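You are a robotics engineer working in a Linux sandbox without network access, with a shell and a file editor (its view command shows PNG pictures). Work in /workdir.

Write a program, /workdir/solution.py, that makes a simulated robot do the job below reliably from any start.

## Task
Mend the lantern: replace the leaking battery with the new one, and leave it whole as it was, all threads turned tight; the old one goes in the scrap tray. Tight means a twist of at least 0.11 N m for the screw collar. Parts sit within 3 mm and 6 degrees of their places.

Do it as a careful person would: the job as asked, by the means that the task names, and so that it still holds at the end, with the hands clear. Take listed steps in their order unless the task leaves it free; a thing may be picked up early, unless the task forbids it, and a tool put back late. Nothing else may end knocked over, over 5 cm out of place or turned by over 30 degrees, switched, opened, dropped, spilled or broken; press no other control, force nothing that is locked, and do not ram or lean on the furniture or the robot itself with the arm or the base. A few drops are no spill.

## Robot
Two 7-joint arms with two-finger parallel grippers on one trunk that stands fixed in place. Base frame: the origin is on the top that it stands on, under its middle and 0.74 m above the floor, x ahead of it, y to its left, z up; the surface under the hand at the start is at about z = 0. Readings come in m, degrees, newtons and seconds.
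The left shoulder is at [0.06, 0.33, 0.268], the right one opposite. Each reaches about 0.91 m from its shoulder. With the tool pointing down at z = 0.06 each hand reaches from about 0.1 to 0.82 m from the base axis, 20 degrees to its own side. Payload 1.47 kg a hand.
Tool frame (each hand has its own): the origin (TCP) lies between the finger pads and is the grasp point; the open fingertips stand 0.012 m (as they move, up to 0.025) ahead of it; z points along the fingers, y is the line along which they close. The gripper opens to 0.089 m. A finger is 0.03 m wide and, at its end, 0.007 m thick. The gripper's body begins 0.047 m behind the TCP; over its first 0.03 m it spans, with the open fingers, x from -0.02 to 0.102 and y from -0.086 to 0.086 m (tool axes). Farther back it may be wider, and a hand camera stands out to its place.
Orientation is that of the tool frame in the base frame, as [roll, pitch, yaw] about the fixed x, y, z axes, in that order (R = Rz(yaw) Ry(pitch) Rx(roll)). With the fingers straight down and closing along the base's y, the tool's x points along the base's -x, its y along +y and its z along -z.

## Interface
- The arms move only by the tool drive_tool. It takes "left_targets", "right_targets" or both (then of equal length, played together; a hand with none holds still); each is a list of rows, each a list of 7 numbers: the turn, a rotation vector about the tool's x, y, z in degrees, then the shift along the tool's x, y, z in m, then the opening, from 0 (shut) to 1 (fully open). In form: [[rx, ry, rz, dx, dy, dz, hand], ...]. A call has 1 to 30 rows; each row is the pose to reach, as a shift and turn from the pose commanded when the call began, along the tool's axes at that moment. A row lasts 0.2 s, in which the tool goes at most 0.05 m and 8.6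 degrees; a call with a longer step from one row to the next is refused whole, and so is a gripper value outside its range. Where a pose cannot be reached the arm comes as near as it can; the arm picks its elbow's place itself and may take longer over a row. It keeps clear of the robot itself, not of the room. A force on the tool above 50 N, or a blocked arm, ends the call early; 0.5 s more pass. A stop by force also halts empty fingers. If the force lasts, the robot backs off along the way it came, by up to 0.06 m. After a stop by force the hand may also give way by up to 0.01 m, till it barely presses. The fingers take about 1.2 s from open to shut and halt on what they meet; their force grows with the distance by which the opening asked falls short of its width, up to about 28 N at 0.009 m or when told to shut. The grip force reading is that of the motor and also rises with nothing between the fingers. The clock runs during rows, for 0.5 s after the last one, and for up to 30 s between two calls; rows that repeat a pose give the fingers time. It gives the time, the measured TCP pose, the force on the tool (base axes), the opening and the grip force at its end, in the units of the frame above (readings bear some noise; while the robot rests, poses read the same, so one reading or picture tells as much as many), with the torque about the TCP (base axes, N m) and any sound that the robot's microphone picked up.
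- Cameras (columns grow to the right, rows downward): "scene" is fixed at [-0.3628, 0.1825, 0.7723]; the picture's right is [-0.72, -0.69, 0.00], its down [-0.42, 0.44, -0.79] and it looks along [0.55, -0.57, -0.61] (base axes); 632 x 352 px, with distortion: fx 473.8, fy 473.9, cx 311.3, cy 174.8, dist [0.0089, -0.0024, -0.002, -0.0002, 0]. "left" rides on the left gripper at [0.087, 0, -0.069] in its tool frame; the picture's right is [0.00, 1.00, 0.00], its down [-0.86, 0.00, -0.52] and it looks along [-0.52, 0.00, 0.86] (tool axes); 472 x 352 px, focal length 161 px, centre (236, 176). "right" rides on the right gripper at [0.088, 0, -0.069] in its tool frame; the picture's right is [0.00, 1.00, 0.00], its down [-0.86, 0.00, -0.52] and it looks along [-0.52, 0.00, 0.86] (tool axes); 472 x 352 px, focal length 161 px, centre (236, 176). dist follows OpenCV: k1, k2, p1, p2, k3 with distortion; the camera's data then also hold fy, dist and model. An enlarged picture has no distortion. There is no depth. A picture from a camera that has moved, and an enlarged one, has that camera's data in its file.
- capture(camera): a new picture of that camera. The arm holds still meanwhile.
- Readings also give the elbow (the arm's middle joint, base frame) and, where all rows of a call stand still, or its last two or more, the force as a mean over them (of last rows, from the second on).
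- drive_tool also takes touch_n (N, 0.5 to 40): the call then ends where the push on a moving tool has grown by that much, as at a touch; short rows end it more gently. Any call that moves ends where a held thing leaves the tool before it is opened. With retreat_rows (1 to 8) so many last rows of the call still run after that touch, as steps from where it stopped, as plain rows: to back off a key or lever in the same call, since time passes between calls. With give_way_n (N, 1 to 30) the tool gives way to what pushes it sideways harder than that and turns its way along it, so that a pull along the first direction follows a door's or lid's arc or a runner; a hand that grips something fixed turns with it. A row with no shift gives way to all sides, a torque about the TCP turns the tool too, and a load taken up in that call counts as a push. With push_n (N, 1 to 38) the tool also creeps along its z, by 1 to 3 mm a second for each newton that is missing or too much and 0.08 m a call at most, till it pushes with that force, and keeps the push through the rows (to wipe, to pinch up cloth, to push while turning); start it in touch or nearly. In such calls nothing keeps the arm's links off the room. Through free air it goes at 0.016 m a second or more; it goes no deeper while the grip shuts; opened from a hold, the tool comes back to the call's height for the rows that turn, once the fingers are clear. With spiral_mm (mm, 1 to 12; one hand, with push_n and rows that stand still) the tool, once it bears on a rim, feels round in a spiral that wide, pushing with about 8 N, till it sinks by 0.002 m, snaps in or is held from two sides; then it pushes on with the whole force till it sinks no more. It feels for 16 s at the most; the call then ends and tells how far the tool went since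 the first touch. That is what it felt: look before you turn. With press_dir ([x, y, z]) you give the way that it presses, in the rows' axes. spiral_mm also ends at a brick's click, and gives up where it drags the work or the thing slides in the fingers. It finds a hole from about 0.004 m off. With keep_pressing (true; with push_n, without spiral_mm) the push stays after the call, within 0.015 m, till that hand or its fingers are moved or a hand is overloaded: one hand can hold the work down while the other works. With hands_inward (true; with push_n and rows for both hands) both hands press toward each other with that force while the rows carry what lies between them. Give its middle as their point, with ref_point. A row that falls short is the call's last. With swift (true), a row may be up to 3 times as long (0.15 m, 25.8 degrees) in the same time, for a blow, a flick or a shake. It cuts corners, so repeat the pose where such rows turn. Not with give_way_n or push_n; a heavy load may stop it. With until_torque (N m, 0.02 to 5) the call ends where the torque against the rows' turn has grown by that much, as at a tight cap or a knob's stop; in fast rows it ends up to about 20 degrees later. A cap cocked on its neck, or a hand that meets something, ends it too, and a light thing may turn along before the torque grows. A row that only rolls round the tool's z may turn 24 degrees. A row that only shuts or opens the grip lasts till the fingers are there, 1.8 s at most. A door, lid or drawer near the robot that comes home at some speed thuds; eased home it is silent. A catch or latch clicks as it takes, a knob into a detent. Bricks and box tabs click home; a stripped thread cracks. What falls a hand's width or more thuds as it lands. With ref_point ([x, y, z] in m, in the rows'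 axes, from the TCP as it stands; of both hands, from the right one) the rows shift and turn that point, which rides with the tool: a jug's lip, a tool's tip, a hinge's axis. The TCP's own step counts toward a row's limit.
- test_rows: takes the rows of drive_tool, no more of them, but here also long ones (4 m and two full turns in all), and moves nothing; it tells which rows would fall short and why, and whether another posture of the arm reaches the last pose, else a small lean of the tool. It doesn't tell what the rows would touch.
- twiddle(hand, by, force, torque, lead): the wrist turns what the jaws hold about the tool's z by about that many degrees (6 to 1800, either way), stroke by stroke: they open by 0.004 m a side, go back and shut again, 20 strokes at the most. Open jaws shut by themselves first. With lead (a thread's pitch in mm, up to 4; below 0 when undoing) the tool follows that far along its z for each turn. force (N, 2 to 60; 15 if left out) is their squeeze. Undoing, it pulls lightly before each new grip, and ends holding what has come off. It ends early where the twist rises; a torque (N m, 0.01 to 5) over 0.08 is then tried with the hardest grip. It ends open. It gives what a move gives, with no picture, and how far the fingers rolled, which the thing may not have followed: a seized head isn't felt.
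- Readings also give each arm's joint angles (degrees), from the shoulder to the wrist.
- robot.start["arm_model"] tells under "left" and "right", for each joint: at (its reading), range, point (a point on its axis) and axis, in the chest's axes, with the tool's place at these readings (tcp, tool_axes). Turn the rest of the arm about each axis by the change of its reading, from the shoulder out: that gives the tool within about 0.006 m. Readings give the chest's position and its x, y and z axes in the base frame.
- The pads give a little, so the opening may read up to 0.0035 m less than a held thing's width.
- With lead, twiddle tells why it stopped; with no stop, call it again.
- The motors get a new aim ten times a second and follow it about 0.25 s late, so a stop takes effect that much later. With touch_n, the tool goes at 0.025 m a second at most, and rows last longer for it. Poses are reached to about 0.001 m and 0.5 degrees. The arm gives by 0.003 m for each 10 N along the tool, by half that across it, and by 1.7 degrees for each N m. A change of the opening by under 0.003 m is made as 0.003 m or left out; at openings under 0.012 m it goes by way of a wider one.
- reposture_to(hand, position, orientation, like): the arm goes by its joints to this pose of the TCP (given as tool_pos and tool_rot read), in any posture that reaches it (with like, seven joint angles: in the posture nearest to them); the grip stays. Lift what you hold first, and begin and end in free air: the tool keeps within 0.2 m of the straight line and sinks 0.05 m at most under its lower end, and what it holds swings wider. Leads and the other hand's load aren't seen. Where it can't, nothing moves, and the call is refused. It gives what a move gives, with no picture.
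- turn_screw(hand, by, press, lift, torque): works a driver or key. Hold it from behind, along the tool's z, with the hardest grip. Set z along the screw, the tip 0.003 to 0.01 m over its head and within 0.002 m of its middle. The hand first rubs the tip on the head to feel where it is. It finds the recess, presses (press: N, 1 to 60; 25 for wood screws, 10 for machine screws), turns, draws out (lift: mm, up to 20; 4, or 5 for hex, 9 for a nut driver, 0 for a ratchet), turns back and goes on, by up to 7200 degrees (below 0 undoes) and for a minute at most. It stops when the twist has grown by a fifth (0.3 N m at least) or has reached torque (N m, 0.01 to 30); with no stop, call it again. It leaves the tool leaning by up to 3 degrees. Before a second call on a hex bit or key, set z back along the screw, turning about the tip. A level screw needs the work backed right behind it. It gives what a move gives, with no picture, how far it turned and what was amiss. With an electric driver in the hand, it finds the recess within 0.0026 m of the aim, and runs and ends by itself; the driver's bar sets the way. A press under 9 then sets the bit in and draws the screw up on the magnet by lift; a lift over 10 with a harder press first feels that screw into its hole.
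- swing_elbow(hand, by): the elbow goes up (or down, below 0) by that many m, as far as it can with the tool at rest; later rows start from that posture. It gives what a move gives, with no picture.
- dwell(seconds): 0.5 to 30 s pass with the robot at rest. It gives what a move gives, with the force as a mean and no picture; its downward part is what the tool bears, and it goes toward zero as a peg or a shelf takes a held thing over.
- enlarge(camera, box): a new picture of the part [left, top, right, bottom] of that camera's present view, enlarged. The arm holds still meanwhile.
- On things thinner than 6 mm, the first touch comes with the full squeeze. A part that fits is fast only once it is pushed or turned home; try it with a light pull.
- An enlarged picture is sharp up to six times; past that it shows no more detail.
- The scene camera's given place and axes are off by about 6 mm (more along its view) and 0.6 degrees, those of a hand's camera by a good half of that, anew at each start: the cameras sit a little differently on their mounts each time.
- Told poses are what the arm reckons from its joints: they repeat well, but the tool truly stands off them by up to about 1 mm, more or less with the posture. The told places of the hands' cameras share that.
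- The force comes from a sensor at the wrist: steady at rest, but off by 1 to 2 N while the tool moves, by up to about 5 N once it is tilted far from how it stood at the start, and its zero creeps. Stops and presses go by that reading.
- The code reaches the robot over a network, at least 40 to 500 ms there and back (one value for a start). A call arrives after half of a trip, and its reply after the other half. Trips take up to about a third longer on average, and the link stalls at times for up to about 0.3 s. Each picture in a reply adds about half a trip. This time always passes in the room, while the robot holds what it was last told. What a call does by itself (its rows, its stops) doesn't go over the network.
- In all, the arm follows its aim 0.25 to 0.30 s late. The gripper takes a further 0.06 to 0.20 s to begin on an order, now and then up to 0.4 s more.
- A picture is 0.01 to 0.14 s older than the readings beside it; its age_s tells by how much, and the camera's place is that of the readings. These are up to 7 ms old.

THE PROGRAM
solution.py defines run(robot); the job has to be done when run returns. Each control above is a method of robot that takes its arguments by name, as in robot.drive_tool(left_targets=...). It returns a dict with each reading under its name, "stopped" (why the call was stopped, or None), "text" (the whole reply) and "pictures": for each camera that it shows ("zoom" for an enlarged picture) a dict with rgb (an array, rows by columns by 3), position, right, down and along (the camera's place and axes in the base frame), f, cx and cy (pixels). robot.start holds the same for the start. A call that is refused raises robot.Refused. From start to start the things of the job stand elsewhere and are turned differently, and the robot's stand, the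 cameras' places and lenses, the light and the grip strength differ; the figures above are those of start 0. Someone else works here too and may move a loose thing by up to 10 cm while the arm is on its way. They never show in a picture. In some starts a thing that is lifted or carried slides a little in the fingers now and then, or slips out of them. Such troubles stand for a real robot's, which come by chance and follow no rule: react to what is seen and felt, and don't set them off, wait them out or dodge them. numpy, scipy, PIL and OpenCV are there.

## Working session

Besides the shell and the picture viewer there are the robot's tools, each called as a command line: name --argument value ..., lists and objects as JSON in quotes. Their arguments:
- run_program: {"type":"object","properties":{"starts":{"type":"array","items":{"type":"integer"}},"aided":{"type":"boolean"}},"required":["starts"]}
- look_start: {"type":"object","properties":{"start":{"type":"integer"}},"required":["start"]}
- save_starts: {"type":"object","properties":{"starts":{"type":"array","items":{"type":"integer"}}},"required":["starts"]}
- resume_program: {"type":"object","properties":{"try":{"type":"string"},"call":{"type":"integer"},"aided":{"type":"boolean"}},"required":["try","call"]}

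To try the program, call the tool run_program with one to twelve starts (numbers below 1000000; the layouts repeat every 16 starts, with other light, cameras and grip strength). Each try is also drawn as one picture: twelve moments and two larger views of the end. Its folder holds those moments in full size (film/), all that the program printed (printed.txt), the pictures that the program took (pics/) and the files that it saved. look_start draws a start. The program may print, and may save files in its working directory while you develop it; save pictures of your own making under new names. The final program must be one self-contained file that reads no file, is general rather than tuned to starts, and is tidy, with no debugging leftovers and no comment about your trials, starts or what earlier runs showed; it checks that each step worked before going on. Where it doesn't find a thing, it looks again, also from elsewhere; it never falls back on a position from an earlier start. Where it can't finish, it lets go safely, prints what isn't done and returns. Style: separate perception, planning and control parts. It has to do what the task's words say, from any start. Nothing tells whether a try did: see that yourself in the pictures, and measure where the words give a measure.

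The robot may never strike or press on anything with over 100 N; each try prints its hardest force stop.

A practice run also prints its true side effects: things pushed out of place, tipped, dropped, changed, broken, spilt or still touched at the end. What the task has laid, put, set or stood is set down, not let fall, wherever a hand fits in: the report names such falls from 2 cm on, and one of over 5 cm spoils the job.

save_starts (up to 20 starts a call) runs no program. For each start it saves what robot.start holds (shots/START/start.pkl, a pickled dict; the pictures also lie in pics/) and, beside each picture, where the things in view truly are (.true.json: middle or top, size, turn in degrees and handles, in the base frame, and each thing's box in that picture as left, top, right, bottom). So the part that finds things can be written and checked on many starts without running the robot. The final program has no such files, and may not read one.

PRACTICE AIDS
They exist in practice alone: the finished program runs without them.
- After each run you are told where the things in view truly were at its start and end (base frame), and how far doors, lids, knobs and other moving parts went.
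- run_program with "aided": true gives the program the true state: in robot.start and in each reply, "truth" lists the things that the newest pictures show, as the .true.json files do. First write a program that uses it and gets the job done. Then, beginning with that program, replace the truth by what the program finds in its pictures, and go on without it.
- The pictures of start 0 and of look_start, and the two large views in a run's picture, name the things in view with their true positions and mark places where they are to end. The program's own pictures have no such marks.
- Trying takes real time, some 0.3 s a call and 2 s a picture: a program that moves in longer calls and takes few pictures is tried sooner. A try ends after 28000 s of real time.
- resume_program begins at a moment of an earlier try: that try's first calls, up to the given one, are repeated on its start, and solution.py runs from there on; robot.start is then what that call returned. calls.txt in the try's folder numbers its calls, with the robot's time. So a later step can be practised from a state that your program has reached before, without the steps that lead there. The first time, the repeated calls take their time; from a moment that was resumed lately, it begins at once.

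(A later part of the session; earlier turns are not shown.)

run_program --starts '[7]' --aided true

```text
start 7: the program ran to its end; ended at 138 s after 116 calls; force stops 0; side effects: none; picture: runs/010_start7/film.png
truly, at the start (base frame, m): lantern base middle [0.32, 0.479, 0.026], turned 81.0 degrees; screw collar middle [0.32, 0.479, 0.057], turned 81.0 degrees; lantern hood middle [0.32, 0.479, 0.134], turned 81.0 degrees; clothes peg middle [0.315, 0.05, 0.008], turned 160.0 degrees; clothes peg middle [0.215, 0.06, 0.008], turned -158.0 degrees; torch box middle [0.305, 0.72, 0.019], turned 178.0 degrees; teal t-shirt middle [0.173, -0.18, 0.022], its own corners (two of the hem, then the upper outer ends) [[0.223, -0.157, 0.003], [0.169, -0.186, 0.002], [0.141, -0.118, 0.001], [0.217, -0.295, 0.002]], the middle of its top edge [0.128, -0.215, 0.002], 22% lying open
truly, at the end (base frame, m): lantern base middle [0.32, 0.479, 0.026], turned 59.0 degrees; lantern globe middle [0.32, 0.479, 0.094], turned 59.0 degrees; screw collar middle [0.32, 0.479, 0.057], turned 59.0 degrees; lantern hood middle [0.32, 0.479, 0.134], turned 59.0 degrees; scrap tray top [0.167, 0.462, 0.004], turned -171.0 degrees; scrap tray middle [0.167, 0.462, 0.015], turned -171.0 degrees; cell box middle [0.17, 0.72, 0.012], turned -175.0 degrees; clothes peg middle [0.315, 0.05, 0.008], turned 160.0 degrees; clothes peg middle [0.215, 0.06, 0.008], turned -158.0 degrees; night lamp box middle [0.16, 0.81, 0.02], turned 176.0 degrees; peg tub middle [0.085, 0.16, 0.02], turned 94.0 degrees; teal t-shirt middle [0.173, -0.18, 0.022], its own corners (two of the hem, then the upper outer ends) [[0.223, -0.157, 0.003], [0.169, -0.186, 0.002],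 [0.141, -0.118, 0.001], [0.217, -0.295, 0.002]], the middle of its top edge [0.128, -0.215, 0.002], 22% lying open; adaptor box middle [0.055, 0.84, 0.02], turned 94.0 degrees
truly, parts that move: brown carton left bottom flap turns from 90 (shut) to 0 (open) degrees: 0 at the start, 0 to 0 on the way, 0 at the end; brown carton left wall turns from 90 (shut) to 0 (open) degrees: 2 at the start, 2 to 2 on the way, 2 at the end
open tw 0.238 sd 0.009 [-1.9 -0.2  0.8] -85.3
shut tw 0.247 sd 0.009 [-2.  -0.1  1.1] -85.1
   TR base [0.32, 0.479, 0.026] y81 t0; collar [0.32, 0.479, 0.057] y81 t0
push tw 0.266 sd 0.009 [-3.  -0.7  7.8] -85.2
ccw -84 tw 0.125 sd 0.025 [-3.4 -0.8  7.7] -84.5
ccw -83 tw 0.109 sd 0.024 [-3.2 -0.6  7.3] -83.7
ccw -81 tw 0.184 sd 0.010 [-3.7 -0.6  8.1] -81.5
   TR base [0.32, 0.479, 0.026] y81 t0; collar [0.32, 0.479, 0.057] y84 t0
ccw -77 tw 0.202 sd 0.025 [-3.8 -0.6  7.4] -77.7
ccw -69 tw 0.134 sd 0.013 [-3.2 -0.7  8. ] -69.4
ccw -57 tw 0.143 sd 0.005 [-2.8 -0.8  7.6] -57.4
   TR base [0.321, 0.479, 0.026] y82 t0; collar [0.321, 0.479, 0.058] y109 t0
cw -59 tw 0.238 sd 0.011 [-3.3 -0.4  8. ] -58.9
cw -65 tw 0.253 sd 0.020 [-1.7  0.4  8. ] -65.0
cw -73 tw 0.399 sd 0.018 [-2.1  0.2  7.5] -73.0
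cw -79 tw 0.450 sd 0.022 [-2.4  0.5  6.9] -78.8
cw -85 tw 0.461 sd 0.016 [-2.4  0.2  7.4] -85.1
   TR base [0.321, 0.479, 0.026] y81 t0; collar [0.321, 0.479, 0.057] y81 t0
cw -91 tw 0.644 sd 0.045 [-3.5  0.   7.8] -91.0
   TR base [0.32, 0.479, 0.026] y76 t0; collar [0.32, 0.479, 0.057] y76 t0
cw -97 tw 0.610 sd 0.036 [-2.6  0.4  7.6] -96.3
   TR base [0.32, 0.48, 0.026] y70 t0; collar [0.32, 0.48, 0.057] y70 t0
cw -103 tw 0.581 sd 0.050 [-2.6 -0.3  7.2] -102.1
   TR base [0.32, 0.479, 0.026] y64 t0; collar [0.32, 0.479, 0.057] y64 t0
cw -109 tw 0.615 sd 0.065 [-3.1 -0.4  8.3] -108.2
   TR base [0.32, 0.479, 0.026] y59 t0; collar [0.32, 0.479, 0.057] y59 t0
open tw 0.234 sd 0.005 [-2.2 -0.6  1. ] -108.3
open -85 tw 0.313 sd 0.004 [-2.4 -0.1  1.5] -84.7
open -57 tw 0.209 sd 0.009 [-2.1  0.2  0.9] -56.6
```

```bash
cd /workdir; head -22 runs/010_start7/printed.txt | cut -c1-200
```

```text
open tw 0.238 sd 0.009 [-1.9 -0.2  0.8] -85.3
shut tw 0.247 sd 0.009 [-2.  -0.1  1.1] -85.1
   TR base [0.32, 0.479, 0.026] y81 t0; collar [0.32, 0.479, 0.057] y81 t0
push tw 0.266 sd 0.009 [-3.  -0.7  7.8] -85.2
ccw -84 tw 0.125 sd 0.025 [-3.4 -0.8  7.7] -84.5
ccw -83 tw 0.109 sd 0.024 [-3.2 -0.6  7.3] -83.7
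ccw -81 tw 0.184 sd 0.010 [-3.7 -0.6  8.1] -81.5
   TR base [0.32, 0.479, 0.026] y81 t0; collar [0.32, 0.479, 0.057] y84 t0
ccw -77 tw 0.202 sd 0.025 [-3.8 -0.6  7.4] -77.7
ccw -69 tw 0.134 sd 0.013 [-3.2 -0.7  8. ] -69.4
ccw -57 tw 0.143 sd 0.005 [-2.8 -0.8  7.6] -57.4
   TR base [0.321, 0.479, 0.026] y82 t0; collar [0.321, 0.479, 0.058] y109 t0
cw -59 tw 0.238 sd 0.011 [-3.3 -0.4  8. ] -58.9
cw -65 tw 0.253 sd 0.020 [-1.7  0.4  8. ] -65.0
cw -73 tw 0.399 sd 0.018 [-2.1  0.2  7.5] -73.0
cw -79 tw 0.450 sd 0.022 [-2.4  0.5  6.9] -78.8
cw -85 tw 0.461 sd 0.016 [-2.4  0.2  7.4] -85.1
   TR base [0.321, 0.479, 0.026] y81 t0; collar [0.321, 0.479, 0.057] y81 t0
cw -91 tw 0.644 sd 0.045 [-3.5  0.   7.8] -91.0
   TR base [0.32, 0.479, 0.026] y76 t0; collar [0.32, 0.479, 0.057] y76 t0
cw -97 tw 0.610 sd 0.036 [-2.6  0.4  7.6] -96.3
   TR base [0.32, 0.48, 0.026] y70 t0; collar [0.32, 0.48, 0.057] y70 t0
```

```bash
mkdir -p /workdir/src; cd /workdir/src; cat > 00_head.py <<'E'
"""Mend the lantern: swap its leaking battery for the new one.

The collar is undone from the side, so that hood, globe and collar come off as
one piece (the "top"). The lamp unit follows, with its seal ring and reflector
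on it. The old battery goes into the scrap tray and the new one into the base;
then the lantern is built up again and the collar is turned tight.

The file has four parts: perception, planning, control and the job itself.
Lengths are in m and angles in degrees; places are in the base frame.
"""
from dataclasses import dataclass, field, replace

import cv2
import numpy as np
from scipy import ndimage
from scipy.optimize import least_squares
from scipy.spatial import cKDTree
from scipy.spatial.transform import Rotation

UP = np.array([0.0, 0.0, 1.0])
FULL_OPENING = 0.0888
FINGER_WIDTH = 0.03


class Trouble(Exception):
    """A step could not be done."""


def unit(vectors):
    return vectors / np.maximum(np.linalg.norm(vectors, axis=-1, keepdims=True), 1e-12)


def level(heading):
    """The level unit vector(s) of a heading."""
    angle = np.radians(heading)
    return np.stack([np.cos(angle), np.sin(angle), np.zeros_like(angle)], axis=-1)


def heading_of(vector):
    return np.degrees(np.arctan2(vector[..., 1], vector[..., 0]))


def wrapped(angle):
    return (angle + 180.0) % 360.0 - 180.0


def fingertip_lead(opening):
    """How far the fingertips stand ahead of the TCP: they swing on links."""
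    swing = 0.645 - (FULL_OPENING - opening) / 0.11
    return 0.055 * np.sqrt(1.0 - swing ** 2) - 0.030


E
cat > 20_kin.py <<'E'
# ---------------------------------------------------------------------------
# Planning
# ---------------------------------------------------------------------------

def tool_axes(heading, tilt):
    """The tool pointing down with its camera toward `heading`, then tilted.

    A positive tilt raises the camera and points the fingers along the heading.
    The fingers always close along a level line, as upright round parts need.
    """
    ahead = level(heading)
    cos, sin = np.cos(np.radians(tilt)), np.sin(np.radians(tilt))
    x, z = cos * ahead + sin * UP, sin * ahead - cos * UP
    return np.stack([x, np.cross(z, x), z], axis=-1)


class Arm:
    """The kinematics of one arm; every method works on many postures at once."""

    LIMIT_MARGIN = 4.0

    def __init__(self, start, side):
        model = start["arm_model"][side]
        chest, axes = np.array(start["chest position"]), np.array(start["chest axes"])
        self.at = np.array(model["at"])
        self.low, self.high = np.array(model["range"]).T
        self.points = np.array(model["point"]) @ axes + chest
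        self.axes = unit(np.array(model["axis"]) @ axes)
        self.tcp = np.array(model["tcp"]) @ axes + chest
        self.tool = (np.array(model["tool_axes"]) @ axes).T
        self.foot = self.points[0] * [1, 1, 0]
        self.outward = np.sign(self.foot[1])

    def forward(self, joints):
        """TCP places, tool axes, and a point and the axis of each joint."""
        turn = np.tile(np.eye(3), (len(joints), 1, 1))
        shift = np.zeros((len(joints), 3))
        points, axes = [], []
        for point, axis, angle in zip(self.points, self.axes, (joints - self.at).T):
            points.append(turn @ point + shift)
            axes.append(turn @ axis)
            turn = turn @ Rotation.from_rotvec(np.outer(angle, axis), degrees=True).as_matrix()
            shift = points[-1] - turn @ point
        return turn @ self.tcp + shift, turn @ self.tool, np.stack(points, 1), np.stack(axes, 1)

    def solve(self, joints, pos, rot, rounds, free=1.0):
        """The least change of the free joints that reaches the poses, and whether it does."""
        for _ in range(rounds):
            tcp, tool, points, axes = self.forward(joints)
            twist = Rotation.from_matrix(rot @ tool.transpose(0, 2, 1)).as_rotvec()
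            error = np.hstack([pos - tcp, 0.3 * twist])
            moves = np.concatenate([np.cross(axes, tcp[:, None] - points), 0.3 * axes], axis=2)
            moves = moves * np.reshape(free, (-1, 1))
            gram = moves.transpose(0, 2, 1) @ moves + 1e-5 * np.eye(6)
            step = np.degrees(moves @ np.linalg.solve(gram, error[..., None]))[..., 0]
            joints = joints + step / np.maximum(1.0, np.abs(step).max(1, keepdims=True) / 15.0)
        return joints, np.linalg.norm(error, axis=1) < 0.001

    def posture(self, pos, rot, swing=0.0):
        """Postures with the elbow up, swung aside by `swing`, and whether they are valid."""
        wrist = pos - 0.25 * rot[:, :, 2]
        joints = np.tile([0.0, -10.0, 0.0, 140.0, 0.0, 60.0, 0.0], (len(pos), 1))
        joints[:, 0] = heading_of(wrist - self.foot) * self.axes[0, 2]
        joints[:, 2] = swing
        _, tool, _, axes = self.forward(joints)
        sine = np.sum(np.cross(tool[:, :, 1], rot[:, :, 1]) * axes[:, 6], axis=1)
        joints[:, 6] = np.degrees(np.arctan2(sine, np.sum(tool[:, :, 1] * rot[:, :, 1], axis=1)))
        joints, reached = self.solve(joints, pos, rot, 30, free=np.arange(7) != 2)
        joints[:, 6] = wrapped(joints[:, 6])
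        return joints, reached & (self.slack(joints) > 0)

    def slack(self, joints):
        """How far the nearest joint is from its end, beyond the margin."""
        return np.minimum(joints - self.low, self.high - joints).min(axis=-1) - self.LIMIT_MARGIN

    def links(self, joints):
        """Balls (centres, radii) that cover the arm from the elbow to the gripper's body."""
        tcp, tool, points, axes = self.forward(joints)
        elbow, wrist = points[:, 3], points[:, 4]
        forearm = axes[:, 4] * np.sign(np.sum(axes[:, 4] * (elbow - wrist), axis=1))[:, None]
        centres = [elbow] + [wrist + back * forearm for back in (0.3, 0.2, 0.1, 0.0)]
        centres += [tcp - back * tool[:, :, 2] for back in (0.25, 0.2, 0.15)]
        return np.stack(centres, 1), np.array([0.075, 0.07, 0.07, 0.07, 0.065, 0.055, 0.05, 0.048])


def line(pos_a, rot_a, pos_b, rot_b, step=0.04, turn=8.0):
    """Poses along a straight line, with a gentle start and end."""
    spin = Rotation.from_matrix(rot_b @ rot_a.T).as_rotvec(degrees=True)
    shares = eased(max(np.linalg.norm(pos_b - pos_a) / step, np.linalg.norm(spin) / turn))
    return [(pos_a + share * (pos_b - pos_a),
             Rotation.from_rotvec(share * spin, degrees=True).as_matrix() @ rot_a) for share in shares]


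def eased(steps):
    """Shares of a way of so many full steps, with half steps at both ends."""
    if steps <= 0.5:
        return np.array([1.0])
    sizes = np.concatenate([[0.5], np.ones(int(np.ceil(steps - 1.0))), [0.5]])
    return np.cumsum(sizes) / sizes.sum()


E
cat > 30_control.py <<'E'
# ---------------------------------------------------------------------------
# Control
# ---------------------------------------------------------------------------

class Hand:
    """One arm and its gripper: the last readings, and the pose that it was last told (its aim)."""

    def __init__(self, robot, side):
        self.robot, self.side = robot, side
        self.read(robot.start)
        self.aim_pos, self.aim_rot, self.aim_opening = self.pos, self.rot, FULL_OPENING

    def read(self, reply):
        def reading(name):
            return np.array(reply[f"{self.side}_{name}"], float)

        self.reply = reply
        self.pos = reading("tool_pos")
        self.rot = Rotation.from_euler("xyz", reading("tool_rot"), degrees=True).as_matrix()
        self.force, self.torque = reading("contact_force"), reading("ft_torque")
        self.opening, self.joints = float(reading("opening")), reading("joint angles")

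    def rows(self, poses):
        """The targets for poses (place, axes and, where it changes, the opening)."""
        rows, opening = [], self.aim_opening
        for pos, rot, *change in poses:
            opening = change[0] if change else opening
            turn = Rotation.from_matrix(self.aim_rot.T @ rot).as_rotvec(degrees=True)
            row = [*turn, *self.aim_rot.T @ (pos - self.aim_pos), min(1.0, opening / FULL_OPENING)]
            rows.append([float(value) for value in row])
        return {f"{self.side}_targets": rows}

    def drive(self, poses, **options):
        """Go through the poses; False if the arm was stopped or fell short."""
        for first in range(0, len(poses), 30):
            batch = poses[first:first + 30]
            targets = self.rows(batch)
            self.read(self.robot.drive_tool(**targets, **options))
            self.aim_opening = targets[f"{self.side}_targets"][-1][6] * FULL_OPENING
            if self.reply["stopped"] or "out of reach" in self.reply["text"]:
                self.aim_pos, self.aim_rot = self.pos, self.rot
                return False
            self.aim_pos, self.aim_rot = batch[-1][:2]
        return True

    def move(self, pos, rot=None, step=0.04, **options):
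        rot = self.aim_rot if rot is None else rot
        return self.drive(line(self.aim_pos, self.aim_rot, pos, rot, step), **options)

    def trim(self, pos, rot):
        """Bring the measured pose, not just the aim, onto a nearby pose in free air."""
        for _ in range(3):
            miss = Rotation.from_matrix(rot @ self.rot.T).magnitude()
            if np.linalg.norm(pos - self.pos) < 0.0005 and np.degrees(miss) < 0.5:
                break
            self.aim_pos, self.aim_rot = self.pos, self.rot
            self.move(pos, rot, step=0.01)
        self.aim_pos, self.aim_rot = pos + (self.pos - pos) / 2, rot

    def grip(self, opening):
        self.drive([(self.aim_pos, self.aim_rot, opening)])

    def reposture(self, pos, rot, joints):
        """Go by the joints to a pose; False if that is refused or ends elsewhere."""
        angles = Rotation.from_matrix(rot).as_euler("xyz", degrees=True)
        try:
            self.read(self.robot.reposture_to(hand=self.side, position=pos.tolist(),
                                              orientation=angles.tolist(), like=joints.tolist()))
        except self.robot.Refused as refusal:
            print("refused", refusal) #DBG
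            return False
        arrived = np.linalg.norm(self.pos - pos) < 0.005
        self.aim_pos, self.aim_rot = (pos, rot) if arrived else (self.pos, self.rot)
        return arrived

    def rest(self, seconds=0.5):
        self.read(self.robot.dwell(seconds=seconds))


E
cd ..; cat > exp.py <<'E'
import pickle
from PIL import Image
np.set_printoptions(precision=4,suppress=True,linewidth=200)
def things(r):
    t=r.get('truth'); t=t['things'] if isinstance(t,dict) else t
    return {x['name']:x for x in t or []}
def run(robot):
    sc=robot.start['pictures']['scene']; look=sc['position']-sc['along']*sc['position'][2]/sc['along'][2]
    side='left' if look[1]>0 else 'right'
    h=Hand(robot,side); o=Hand(robot,'right' if side=='left' else 'left'); A=Arm(robot.start,side)
    T={}; LOG=[]
    def snap(tag,at=None,size=0.1):
        if at is None: r=robot.capture(camera=side); p=r['pictures'][side]
        else:
            al=np.array([-.517,0,.856]); Rm=h.rot; v=at-(h.pos+Rm@[0.087,0,-0.069]); z=v@Rm@al
            u=236+161*(v@Rm[:,1])/z; w=176+161*(v@Rm@np.cross(al,[0,1,0]))/z; s=161*size/z/2
            r=robot.enlarge(camera=side,box=[int(max(0,u-s)),int(max(0,w-s)),int(min(472,u+s)),int(min(352,w+s))]); p=r['pictures']['zoom']
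        tt=things(r)
        for k,x in tt.items():
            c=np.array(x.get('centre',x.get('top')))
            if k in T and np.linalg.norm((c-T[k])[:2])>0.004 and not tag.startswith('held'): print('MOVED',tag,k,T[k],c)
            T[k]=c
        LOG.append(dict(tag=tag,pic=p,pos=h.pos,rot=h.rot,opening=h.opening,joints=h.joints,truth=tt))
        return tt
    for k,x in things(robot.start).items(): T[k]=np.array(x.get('centre',x.get('top')))
    o.move(o.pos+[0,-A.outward*0.15,0.0]); h.read(o.reply)
    h.move(np.array([*h.pos[:2],0.36]))
    az=[0,25,50,75,100]
    if abs(heading_of(h.pos-A.foot))>50: az=az[::-1]
    for i,a in enumerate(az):
        a=a*A.outward; p=A.foot+0.36*level(a)+0.34*UP; R=tool_axes(a,10); q,ok=A.posture(p[None],R[None])
        r=h.reposture(p,R,q[0]) if i==0 else h.move(p,R)
        print('survey',a,r,h.reply['time_s'],h.joints,q[0].round(0)); snap('survey')
    def goto(c,z,tilt,d,tag):
        a=heading_of(c-A.foot)+d; p=np.array([c[0],c[1],z]); R=tool_axes(a,tilt); q,ok=A.posture(p[None],R[None])
        r=h.reposture(p,R,q[0]); print(tag,r,ok,h.reply['time_s'],h.joints); return p,R
    L=T['lantern hood']*[1,1,0]; tl=-24 if np.linalg.norm(L-A.foot)<0.22 else -12
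    for d in (-50,50,0):
        p,R=goto(L,0.21,tl,d,'lantern'); snap('lantern wide'); snap('lantern',L+0.07*UP,0.17)
    B=T['new battery']*[1,1,0]; tl=-30 if np.linalg.norm(B-A.foot)<0.22 else -12
    d=-40*A.outward*np.sign(A.outward*(heading_of(L-A.foot)-heading_of(B-A.foot))) if tl==-30 else 0
    h.move(h.pos+0.03*UP); p,R=goto(B,0.24,tl,d,'bat'); h.move(B+0.13*UP,R); snap('bat wide'); snap('bat',B+0.03*UP,0.1)
    B=T['new battery']*[1,1,0]
    g=B+0.05*UP-0.02*R[:,2]
    print(robot.test_rows(**h.rows([(g,R)]))['text'])
    h.grip(0.06); h.move(g+0.04*UP); snap('bat wide'); B=T['new battery']*[1,1,0]; g=B+0.05*UP-0.02*R[:,2]
    h.move(g+0.04*UP); print(h.move(g,touch_n=5)); h.trim(g,R); h.grip(0); print('grip',h.opening,h.pos-g)
    def rel(tag):
        tt=snap('held',h.pos-0.02*UP,0.1); b=tt.get('new battery')
        print(tag,h.reply['time_s'],h.reply['stopped'],h.opening,b and (h.rot.T@(np.array(b['centre'])-h.pos)*1000).round(0),b and b['tilt'])
    rel('gripped')
    for k in range(2):
        h.move(g+0.10*UP,step=0.025); rel('up')
        h.move(g+0.10*UP+0.1*level(heading_of(B-A.foot)+A.outward*(70 if tl==-30 else 0)*0)+0.06*UP,step=0.025); rel('out')
        h.move(g+0.10*UP,step=0.025); h.move(g+0.02*UP,step=0.025); rel('back')
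        if h.opening<0.02: break
    h.move(g-0.005*UP,touch_n=3); h.grip(0.06); h.move(g+0.1*UP); snap('end')
    pickle.dump(LOG,open('log.pkl','wb'))
E
cat src/00_head.py src/20_kin.py src/30_control.py exp.py > solution.py; python3 -c "
import solution,pickle
for s in range(16):
    sc=pickle.load(open(f'shots/{s}/start.pkl','rb'))['pictures']
    c=sc['scene']; print(s,(c['position']-c['along']*c['position'][2]/c['along'][2]).round(2),[(p['f'],p['cx'],p['cy'],p['rgb'].shape,p.get('dist')) for k,p in sc.items() if k!='scene'])
"
```

```text
0 [ 0.34 -0.55  0.  ] [(161.0, 236.0, 176.0, (352, 472, 3), None), (161.0, 236.0, 176.0, (352, 472, 3), None)]
1 [ 0.28 -0.64  0.  ] [(161.0, 236.0, 176.0, (352, 472, 3), None), (161.0, 236.0, 176.0, (352, 472, 3), None)]
2 [ 0.11  0.68 -0.  ] [(161.0, 236.0, 176.0, (352, 472, 3), None), (161.0, 236.0, 176.0, (352, 472, 3), None)]
3 [0.15 0.49 0.  ] [(161.0, 236.0, 176.0, (352, 472, 3), None), (161.0, 236.0, 176.0, (352, 472, 3), None)]
4 [ 0.43  0.12 -0.  ] [(161.0, 236.0, 176.0, (352, 472, 3), None), (161.0, 236.0, 176.0, (352, 472, 3), None)]
5 [0.14 0.36 0.  ] [(161.0, 236.0, 176.0, (352, 472, 3), None), (161.0, 236.0, 176.0, (352, 472, 3), None)]
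6 [0.32 0.17 0.  ] [(161.0, 236.0, 176.0, (352, 472, 3), None), (161.0, 236.0, 176.0, (352, 472, 3), None)]
7 [0.17 0.58 0.  ] [(161.0, 236.0, 176.0, (352, 472, 3), None), (161.0, 236.0, 176.0, (352, 472, 3), None)]
8 [0.19 0.43 0.  ] [(161.0, 236.0, 176.0, (352, 472, 3), None), (161.0, 236.0, 176.0, (352, 472, 3), None)]
9 [0.36 0.08 0.  ] [(161.0, 236.0, 176.0, (352, 472, 3), None), (161.0, 236.0, 176.0, (352, 472, 3), None)]
10 [ 0.42 -0.27 -0.  ] [(161.0, 236.0, 176.0, (352, 472, 3), None), (161.0, 236.0, 176.0, (352, 472, 3), None)]
11 [-0.06  0.35  0.  ] [(161.0, 236.0, 176.0, (352, 472, 3), None), (161.0, 236.0, 176.0, (352, 472, 3), None)]
12 [ 0.2 -0.2  0. ] [(161.0, 236.0, 176.0, (352, 472, 3), None), (161.0, 236.0, 176.0, (352, 472, 3), None)]
13 [ 0.34 -0.23  0.  ] [(161.0, 236.0, 176.0, (352, 472, 3), None), (161.0, 236.0, 176.0, (352, 472, 3), None)]
14 [0.09 0.55 0.  ] [(161.0, 236.0, 176.0, (352, 472, 3), None), (161.0, 236.0, 176.0, (352, 472, 3), None)]
15 [ 0.2  -0.18  0.  ] [(161.0, 236.0, 176.0, (352, 472, 3), None), (161.0, 236.0, 176.0, (352, 472, 3), None)]
```

run_program --starts '[0,3,13,11]' --aided true

```text
start 0: the program ran to its end; ended at 46 s after 48 calls; force stops 0; side effects: none; picture: runs/011_start0/film.png
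truly, at the start (base frame, m): lantern base middle [0.295, -0.372, 0.026], turned -124.0 degrees; new battery middle [0.159, -0.344, 0.031], turned 20.0 degrees; lamp unit middle [0.295, -0.372, 0.082], turned -124.0 degrees; reflector middle [0.295, -0.372, 0.081], turned -124.0 degrees; lantern globe middle [0.295, -0.372, 0.094], turned -124.0 degrees; screw collar middle [0.295, -0.372, 0.057], turned -124.0 degrees; lantern hood middle [0.295, -0.372, 0.134], turned -124.0 degrees; scrap tray top [0.012, -0.524, 0.004], turned 75.0 degrees; lantern leaflet middle [0.495, -0.44, 0.133], turned -89.0 degrees; peg tub middle [0.265, -0.21, 0.02], turned -86.0 degrees; teal t-shirt middle [0.177, 0.13, 0.022], its own corners (two of the hem, then the upper outer ends) [[0.126, 0.107, 0.003], [0.181, 0.136, 0.002], [0.209, 0.068, 0.001], [0.133, 0.245, 0.002]], the middle of its top edge [0.222, 0.165, 0.002], 22% lying open; clothes peg middle [0.135, -0.11, 0.008], turned 22.0 degrees
truly, at the end (base frame, m): lantern base middle [0.295, -0.372, 0.026], turned -124.0 degrees; new battery middle [0.159, -0.344, 0.031], turned 20.0 degrees; lamp unit middle [0.295, -0.372, 0.082], turned -124.0 degrees; reflector middle [0.295, -0.372, 0.081], turned -124.0 degrees; lantern globe middle [0.295, -0.372, 0.094], turned -124.0 degrees; screw collar middle [0.295, -0.372, 0.057], turned -124.0 degrees; lantern hood middle [0.295, -0.372, 0.134], turned -124.0 degrees; scrap tray top [0.012, -0.524, 0.004], turned 75.0 degrees; peg tub middle [0.265, -0.21, 0.02], turned -86.0 degrees; clothes peg middle [0.135, -0.11, 0.008], turned 22.0 degrees; scrap tray middle [0.012, -0.524, 0.015], turned 75.0 degrees; clothes peg middle [0.035, -0.1, 0.008], turned -20.0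 degrees; teal t-shirt middle [0.177, 0.13, 0.022], its own corners (two of the hem, then the upper outer ends) [[0.126, 0.107, 0.003], [0.181, 0.136, 0.002], [0.209, 0.068, 0.001], [0.133, 0.245, 0.002]], the middle of its top edge [0.222, 0.165, 0.002], 22% lying open; lantern leaflet middle [0.495, -0.44, 0.133], turned -89.0 degrees
survey -0.0 True 6.5 [  0.3 -31.4  -0.2 130.1  -0.1  71.4  -0.1] [ -0. -31.   0. 130.   0.  71.  -0.]
survey -25.0 True 8.2 [-12.2 -31.9  -9.8 129.9  -6.   71.7   5.3] [-25. -31.   0. 130.   0.  71.  -0.]
survey -50.0 True 10.1 [-24.9 -33.5 -18.6 129.7 -12.3  72.9  11. ] [-50. -31.   0. 130.   0.  71.  -0.]
survey -75.0 True 11.8 [-38.2 -36.4 -26.9 129.5 -18.4  74.6  17.1] [-75. -31.   0. 130.   0.  71.  -0.]
survey -100.0 True 13.5 [-52.1 -40.3 -33.7 128.9 -25.   77.4  22.8] [-100.  -31.    0.  130.    0.   71.   -0.]
lantern True [ True] 15.9 [-17.9 -39.5   0.2 152.6   8.3  75.9  39.8]
MOVED lantern wide clothes peg [ 0.135 -0.11   0.008] [ 0.035 -0.1    0.008]
lantern True [ True] 19.2 [ -2.  -39.6  -0.5 152.7  -8.5  75.9 -39.6]
lantern True [ True] 21.0 [-10.3 -35.7   0.1 149.8   0.   77.9   0. ]
bat True [ True] 23.6 [ 14.9 -54.8   0.6 155.9  -8.6 107.4 -17.5]
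right hand would fall short: row 1 (row 1: the arm would meet the robot's body; short by 0.163 m and 0.0 degrees; no clear posture reaches the last pose from here)
False
grip 0.0 [-0.0055 -0.0035  0.1152]
gripped 33.8 None 0.0 [ 73.  -1. 133.] 0
up 35.1 None 0.0 [ 91.  -1. 172.] 0
out 37.0 None 0.0 [ 56. -64. 262.] 0
back 40.5 None 0.0 [ 51.   0. 102.] 0

start 3: the program ran to its end; ended at 57 s after 52 calls; force stops 0; side effects: none; picture: runs/011_start3/film.png
truly, at the start (base frame, m): lantern base middle [0.201, 0.382, 0.026], turned 75.0 degrees; new battery middle [0.143, 0.485, 0.031], turned 149.0 degrees; lamp unit middle [0.201, 0.382, 0.082], turned 75.0 degrees; reflector middle [0.201, 0.382, 0.081], turned 75.0 degrees; lantern globe middle [0.201, 0.382, 0.094], turned 75.0 degrees; screw collar middle [0.201, 0.382, 0.057], turned 75.0 degrees; lantern hood middle [0.201, 0.382, 0.134], turned 75.0 degrees; scrap tray top [0.338, 0.544, 0.004], turned -86.0 degrees; adaptor box middle [0.055, 0.84, 0.02], turned 94.0 degrees; cell box middle [0.17, 0.72, 0.012], turned -175.0 degrees; night lamp box middle [0.16, 0.81, 0.02], turned 176.0 degrees; clothes peg middle [0.315, 0.05, 0.008], turned 160.0 degrees; torch box middle [0.305, 0.72, 0.019], turned 178.0 degrees; carton leaflet middle [-0.154, 0.93, 0.133], turned 90.0 degrees; candle box middle [0.3, 0.81, 0.015], turned -178.0 degrees; clothes peg middle [0.215, 0.06, 0.008], turned -158.0 degrees
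truly, at the end (base frame, m): lantern base middle [0.201, 0.382, 0.026], turned 75.0 degrees; new battery middle [0.143, 0.486, 0.031], turned 149.0 degrees; lamp unit middle [0.201, 0.382, 0.082], turned 75.0 degrees; reflector middle [0.201, 0.382, 0.081], turned 75.0 degrees; lantern globe middle [0.201, 0.382, 0.094], turned 75.0 degrees; screw collar middle [0.201, 0.382, 0.057], turned 75.0 degrees; lantern hood middle [0.201, 0.382, 0.134], turned 75.0 degrees; scrap tray top [0.338, 0.544, 0.004], turned -86.0 degrees; scrap tray middle [0.338, 0.544, 0.015], turned -86.0 degrees; cell box middle [0.17, 0.72, 0.012], turned -175.0 degrees; torch box middle [0.305, 0.72, 0.019], turned 178.0 degrees; lantern leaflet middle [-0.15, 0.344, 0.133], turned 89.0 degrees; clothes peg middle [0.315, 0.05, 0.008], turned 160.0 degrees; night lamp box middle [0.16, 0.81, 0.02], turned 176.0 degrees; teal t-shirt middle [0.173, -0.18, 0.022], its own corners (two of the hem, then the upper outer ends) [[0.224, -0.157, 0.003], [0.169, -0.186, 0.002], [0.141, -0.118, 0.001], [0.217, -0.295, 0.002]], the middle of its top edge [0.128, -0.215, 0.002], 22% lying open; peg tub middle [0.085, 0.16, 0.02], turned 94.0 degrees
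truly, parts that move: brown carton left top flap turns from 90 (shut) to 0 (open) degrees: 0 at the start, 0 to 0 on the way, 0 at the end
survey 100.0 True 5.9 [-97.7 -31.6  -1.8 130.4  -1.1  70.9   0.8] [-100.  -31.    0.  130.   -0.   71.    0.]
survey 75.0 True 8.1 [-84.9 -31.6   7.6 130.    4.6  71.5  -4.1] [-75. -31.   0. 130.  -0.  71.   0.]
survey 50.0 True 10.1 [-72.5 -33.   16.8 129.8  10.9  72.4 -10.2] [-50. -31.   0. 130.  -0.  71.   0.]
survey 25.0 True 12.1 [-59.2 -35.7  25.  129.7  17.1  73.8 -15.8] [-25. -31.   0. 130.  -0.  71.   0.]
survey 0.0 True 14.2 [-46.7 -39.7  33.  128.9  24.1  77.  -22.2] [  0. -31.   0. 130.  -0.  71.   0.]
lantern True [ True] 16.3 [ -0.1 -50.5  -0.2 158.5 -11.9  93.  -28.5]
lantern True [ True] 18.9 [-39.4 -50.5  -0.5 158.6  11.5  92.7  29.2]
lantern True [ True] 21.0 [-19.6 -44.3  -0.5 154.8  -0.3  93.5   0.1]
bat True [ True] 24.8 [-76.5 -36.7  -1.9 146.9  10.9  97.4  23. ]
MOVED bat wide clothes peg [0.215 0.06  0.008] [0.315 0.05  0.008]
every row is in reach
True
grip 0.0326 [-0.     -0.0001 -0.0002]
gripped 35.0 None 0.0326 [10.  0. 36.] 0
up 37.2 None 0.0326 [10. -0. 37.] 0
out 39.4 None 0.0326 [10.  0. 36.] 0
back 43.3 None 0.0326 [10.  0. 37.] 0
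up 45.4 None 0.0326 [10.  0. 36.] 0
out 47.6 None 0.0326 [10. -1. 36.] 0
back 51.5 None 0.0326 [10.  0. 36.] 0

start 13: the program ran to its end; ended at 58 s after 52 calls; force stops 0; side effects: none; picture: runs/011_start13/film.png
truly, at the start (base frame, m): lantern base middle [0.082, -0.5, 0.026], turned -150.0 degrees; new battery middle [0.062, -0.621, 0.031], turned -26.0 degrees; lamp unit middle [0.082, -0.5, 0.082], turned -150.0 degrees; reflector middle [0.082, -0.5, 0.081], turned -150.0 degrees; lantern globe middle [0.082, -0.5, 0.094], turned -150.0 degrees; screw collar middle [0.082, -0.5, 0.057], turned -150.0 degrees; lantern hood middle [0.082, -0.5, 0.134], turned -150.0 degrees; scrap tray top [0.243, -0.426, 0.004], turned -44.0 degrees; torch box middle [0.045, -0.77, 0.019], turned -2.0 degrees; peg tub middle [0.265, -0.21, 0.02], turned -86.0 degrees; cell box middle [0.18, -0.77, 0.012], turned 5.0 degrees; candle box middle [0.05, -0.86, 0.015], turned 2.0 degrees; night lamp box middle [0.19, -0.86, 0.02], turned -4.0 degrees; teal t-shirt middle [0.177, 0.13, 0.022], its own corners (two of the hem, then the upper outer ends) [[0.126, 0.107, 0.003], [0.181, 0.136, 0.002], [0.209, 0.068, 0.001], [0.133, 0.245, 0.002]], the middle of its top edge [0.222, 0.165, 0.002], 22% lying open; clothes peg middle [0.135, -0.11, 0.008], turned 22.0 degrees; adaptor box middle [0.295, -0.89, 0.02], turned -86.0 degrees
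truly, at the end (base frame, m): lantern base middle [0.082, -0.5, 0.026], turned -150.0 degrees; new battery middle [0.062, -0.621, 0.031], turned -26.0 degrees; lamp unit middle [0.082, -0.5, 0.082], turned -150.0 degrees; reflector middle [0.082, -0.5, 0.081], turned -150.0 degrees; lantern globe middle [0.082, -0.5, 0.094], turned -150.0 degrees; screw collar middle [0.082, -0.5, 0.057], turned -150.0 degrees; lantern hood middle [0.082, -0.5, 0.134], turned -150.0 degrees; scrap tray top [0.243, -0.426, 0.004], turned -44.0 degrees; torch box middle [0.045, -0.77, 0.019], turned -2.0 degrees; cell box middle [0.18, -0.77, 0.012], turned 5.0 degrees; candle box middle [0.05, -0.86, 0.015], turned 2.0 degrees; night lamp box middle [0.19, -0.86, 0.02], turned -4.0 degrees; scrap tray middle [0.243, -0.426, 0.015], turned -44.0 degrees; teal t-shirt middle [0.177, 0.13, 0.022], its own corners (two of the hem, then the upper outer ends) [[0.126, 0.107, 0.003], [0.181, 0.136, 0.002], [0.209, 0.068, 0.001], [0.133, 0.245, 0.002]], the middle of its top edge [0.222, 0.165, 0.002], 22% lying open; adaptor box middle [0.295, -0.89, 0.02], turned -86.0 degrees; peg tub middle [0.265, -0.21, 0.02], turned -86.0 degrees
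truly, parts that move: brown carton left wall turns from 90 (shut) to 0 (open) degrees: 2 at the start, 2 to 2 on the way, 2 at the end; brown carton left bottom flap turns from 90 (shut) to 0 (open) degrees: 0 at the start, 0 to 0 on the way, 0 at the end
survey -100.0 True 5.7 [-97.7 -31.6  -1.6 130.3  -1.2  71.2   1.2] [-100.  -31.    0.  130.    0.   71.   -0.]
survey -75.0 True 7.7 [-84.7 -31.8   7.4 130.1   4.6  71.4  -4.2] [-75. -31.   0. 130.   0.  71.  -0.]
survey -50.0 True 9.9 [-72.2 -33.1  16.6 129.8  10.7  72.5  -9.7] [-50. -31.   0. 130.   0.  71.  -0.]
survey -25.0 True 12.2 [-59.2 -35.6  25.  129.5  17.   73.9 -15.5] [-25. -31.   0. 130.   0.  71.  -0.]
survey -0.0 True 14.4 [-46.5 -39.7  32.8 129.1  24.2  76.8 -22.3] [ -0. -31.   0. 130.   0.  71.  -0.]
lantern True [ True] 16.8 [-98.1 -45.4  -2.2 156.2  11.3  89.4  31.2]
lantern True [ True] 19.6 [-65.6 -45.5   0.9 156.1 -12.   89.7 -30.4]
lantern True [ True] 21.9 [-79.5 -38.8  -2.8 151.9  -1.1  90.9   1.5]
bat True [ True] 24.9 [-86.8 -25.1  -2.6 137.3  -0.8  80.1   0.9]
every row is in reach
True
grip 0.0325 [-0.0001  0.0001  0.0003]
gripped 35.3 None 0.0325 [ 4. -0. 39.] 0
up 37.4 None 0.0325 [ 4.  0. 40.] 0
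out 39.6 None 0.0325 [ 4. -0. 40.] 0
back 43.6 None 0.0325 [ 3.  0. 39.] 0
up 45.7 None 0.0325 [ 4.  0. 39.] 0
out 47.9 None 0.0325 [ 3.  0. 40.] 0
back 51.9 None 0.0325 [ 4. -0. 39.] 0

start 11: the program ran to its end; ended at 52 s after 52 calls; force stops 0; side effects: none; picture: runs/011_start11/film.png
truly, at the start (base frame, m): lantern base middle [0.054, 0.497, 0.026], turned 41.0 degrees; new battery middle [0.175, 0.465, 0.031], turned 31.0 degrees; lamp unit middle [0.054, 0.497, 0.082], turned 41.0 degrees; reflector middle [0.054, 0.497, 0.081], turned 41.0 degrees; lantern globe middle [0.054, 0.497, 0.094], turned 41.0 degrees; screw collar middle [0.054, 0.497, 0.057], turned 41.0 degrees; lantern hood middle [0.054, 0.497, 0.134], turned 41.0 degrees; scrap tray top [0.299, 0.395, 0.004], turned 109.0 degrees; adaptor box middle [0.055, 0.84, 0.02], turned 94.0 degrees; cell box middle [0.17, 0.72, 0.012], turned -175.0 degrees; night lamp box middle [0.16, 0.81, 0.02], turned 176.0 degrees; clothes peg middle [0.315, 0.05, 0.008], turned 160.0 degrees; torch box middle [0.305, 0.72, 0.019], turned 178.0 degrees; carton leaflet middle [-0.154, 0.93, 0.133], turned 90.0 degrees; candle box middle [0.3, 0.81, 0.015], turned -178.0 degrees; brown carton left top flap middle [0.155, 0.98, 0.008], turned to 0.0 degrees (shut 90.0, open 0.0)
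truly, at the end (base frame, m): lantern base middle [0.054, 0.497, 0.026], turned 41.0 degrees; new battery middle [0.175, 0.465, 0.031], turned 32.0 degrees; lamp unit middle [0.054, 0.497, 0.082], turned 41.0 degrees; reflector middle [0.054, 0.497, 0.081], turned 41.0 degrees; lantern globe middle [0.054, 0.497, 0.094], turned 41.0 degrees; screw collar middle [0.054, 0.497, 0.057], turned 41.0 degrees; lantern hood middle [0.054, 0.497, 0.134], turned 41.0 degrees; scrap tray top [0.299, 0.395, 0.004], turned 109.0 degrees; scrap tray middle [0.299, 0.395, 0.015], turned 109.0 degrees; cell box middle [0.17, 0.72, 0.012], turned -175.0 degrees; lantern leaflet middle [-0.145, 0.356, 0.133], turned 91.0 degrees; peg tub middle [0.085, 0.16, 0.02], turned 94.0 degrees; clothes peg middle [0.315, 0.05, 0.008], turned 160.0 degrees; teal t-shirt middle [0.173, -0.18, 0.022], its own corners (two of the hem, then the upper outer ends) [[0.224, -0.157, 0.003], [0.169, -0.186, 0.002], [0.141, -0.118, 0.001], [0.217, -0.295, 0.002]], the middle of its top edge [0.128, -0.215, 0.002], 22% lying open; clothes peg middle [0.215, 0.06, 0.008], turned -158.0 degrees; adaptor box middle [0.055, 0.84, 0.02], turned 94.0 degrees
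truly, parts that move: brown carton left top flap turns from 90 (shut) to 0 (open) degrees: 0 at the start, 0 to 0 on the way, 0 at the end
survey 100.0 True 5.8 [-97.8 -31.5  -1.8 130.2  -0.9  71.3   0.8] [-100.  -31.    0.  130.    0.   71.    0.]
MOVED survey clothes peg [0.315 0.05  0.008] [0.215 0.06  0.008]
survey 75.0 True 7.6 [-85.3 -31.7   7.9 130.1   4.6  71.5  -4.4] [-75. -31.   0. 130.   0.  71.   0.]
survey 50.0 True 9.6 [-72.5 -33.1  16.8 129.8  10.8  72.4  -9.6] [-50. -31.   0. 130.   0.  71.   0.]
survey 25.0 True 11.5 [-59.6 -35.6  25.3 129.5  17.2  74.1 -15.8] [-25. -31.   0. 130.   0.  71.   0.]
survey 0.0 True 13.5 [-46.4 -39.5  32.8 128.9  23.9  77.  -21.9] [  0. -31.   0. 130.   0.  71.   0.]
lantern True [ True] 15.2 [-72.3 -46.4  -1.4 156.6 -12.9  90.7 -28.8]
MOVED lantern wide clothes peg [0.215 0.06  0.008] [0.315 0.05  0.008]
lantern True [ True] 17.5 [-107.8  -46.    -2.1  156.5   11.2   90.    31.1]
lantern True [ True] 19.3 [-90.5 -40.1  -1.3 152.6  -0.4  91.3   0.8]
bat True [ True] 22.6 [-33.4 -36.4   0.4 146.7 -11.4  97.4 -22.2]
every row is in reach
True
grip 0.0329 [ 0.     -0.0001 -0.0003]
gripped 31.8 None 0.0329 [ 9. -0. 37.] 0
up 33.7 None 0.0329 [ 9. -1. 37.] 0
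out 35.7 None 0.0329 [ 9. -1. 36.] 0
back 39.4 None 0.0329 [ 9. -0. 37.] 0
up 41.1 None 0.0329 [ 9. -1. 37.] 0
out 43.1 None 0.0329 [ 8. -1. 36.] 0
back 46.8 None 0.0329 [ 9. -0. 37.] 0
```

```bash
ls /workdir/runs
```

```text
002_start1
003_start6
004_start7
005_start9
006_start7
007_start7
008_start7
009_start7
010_start7
011_start0
011_start11
011_start13
011_start3
```

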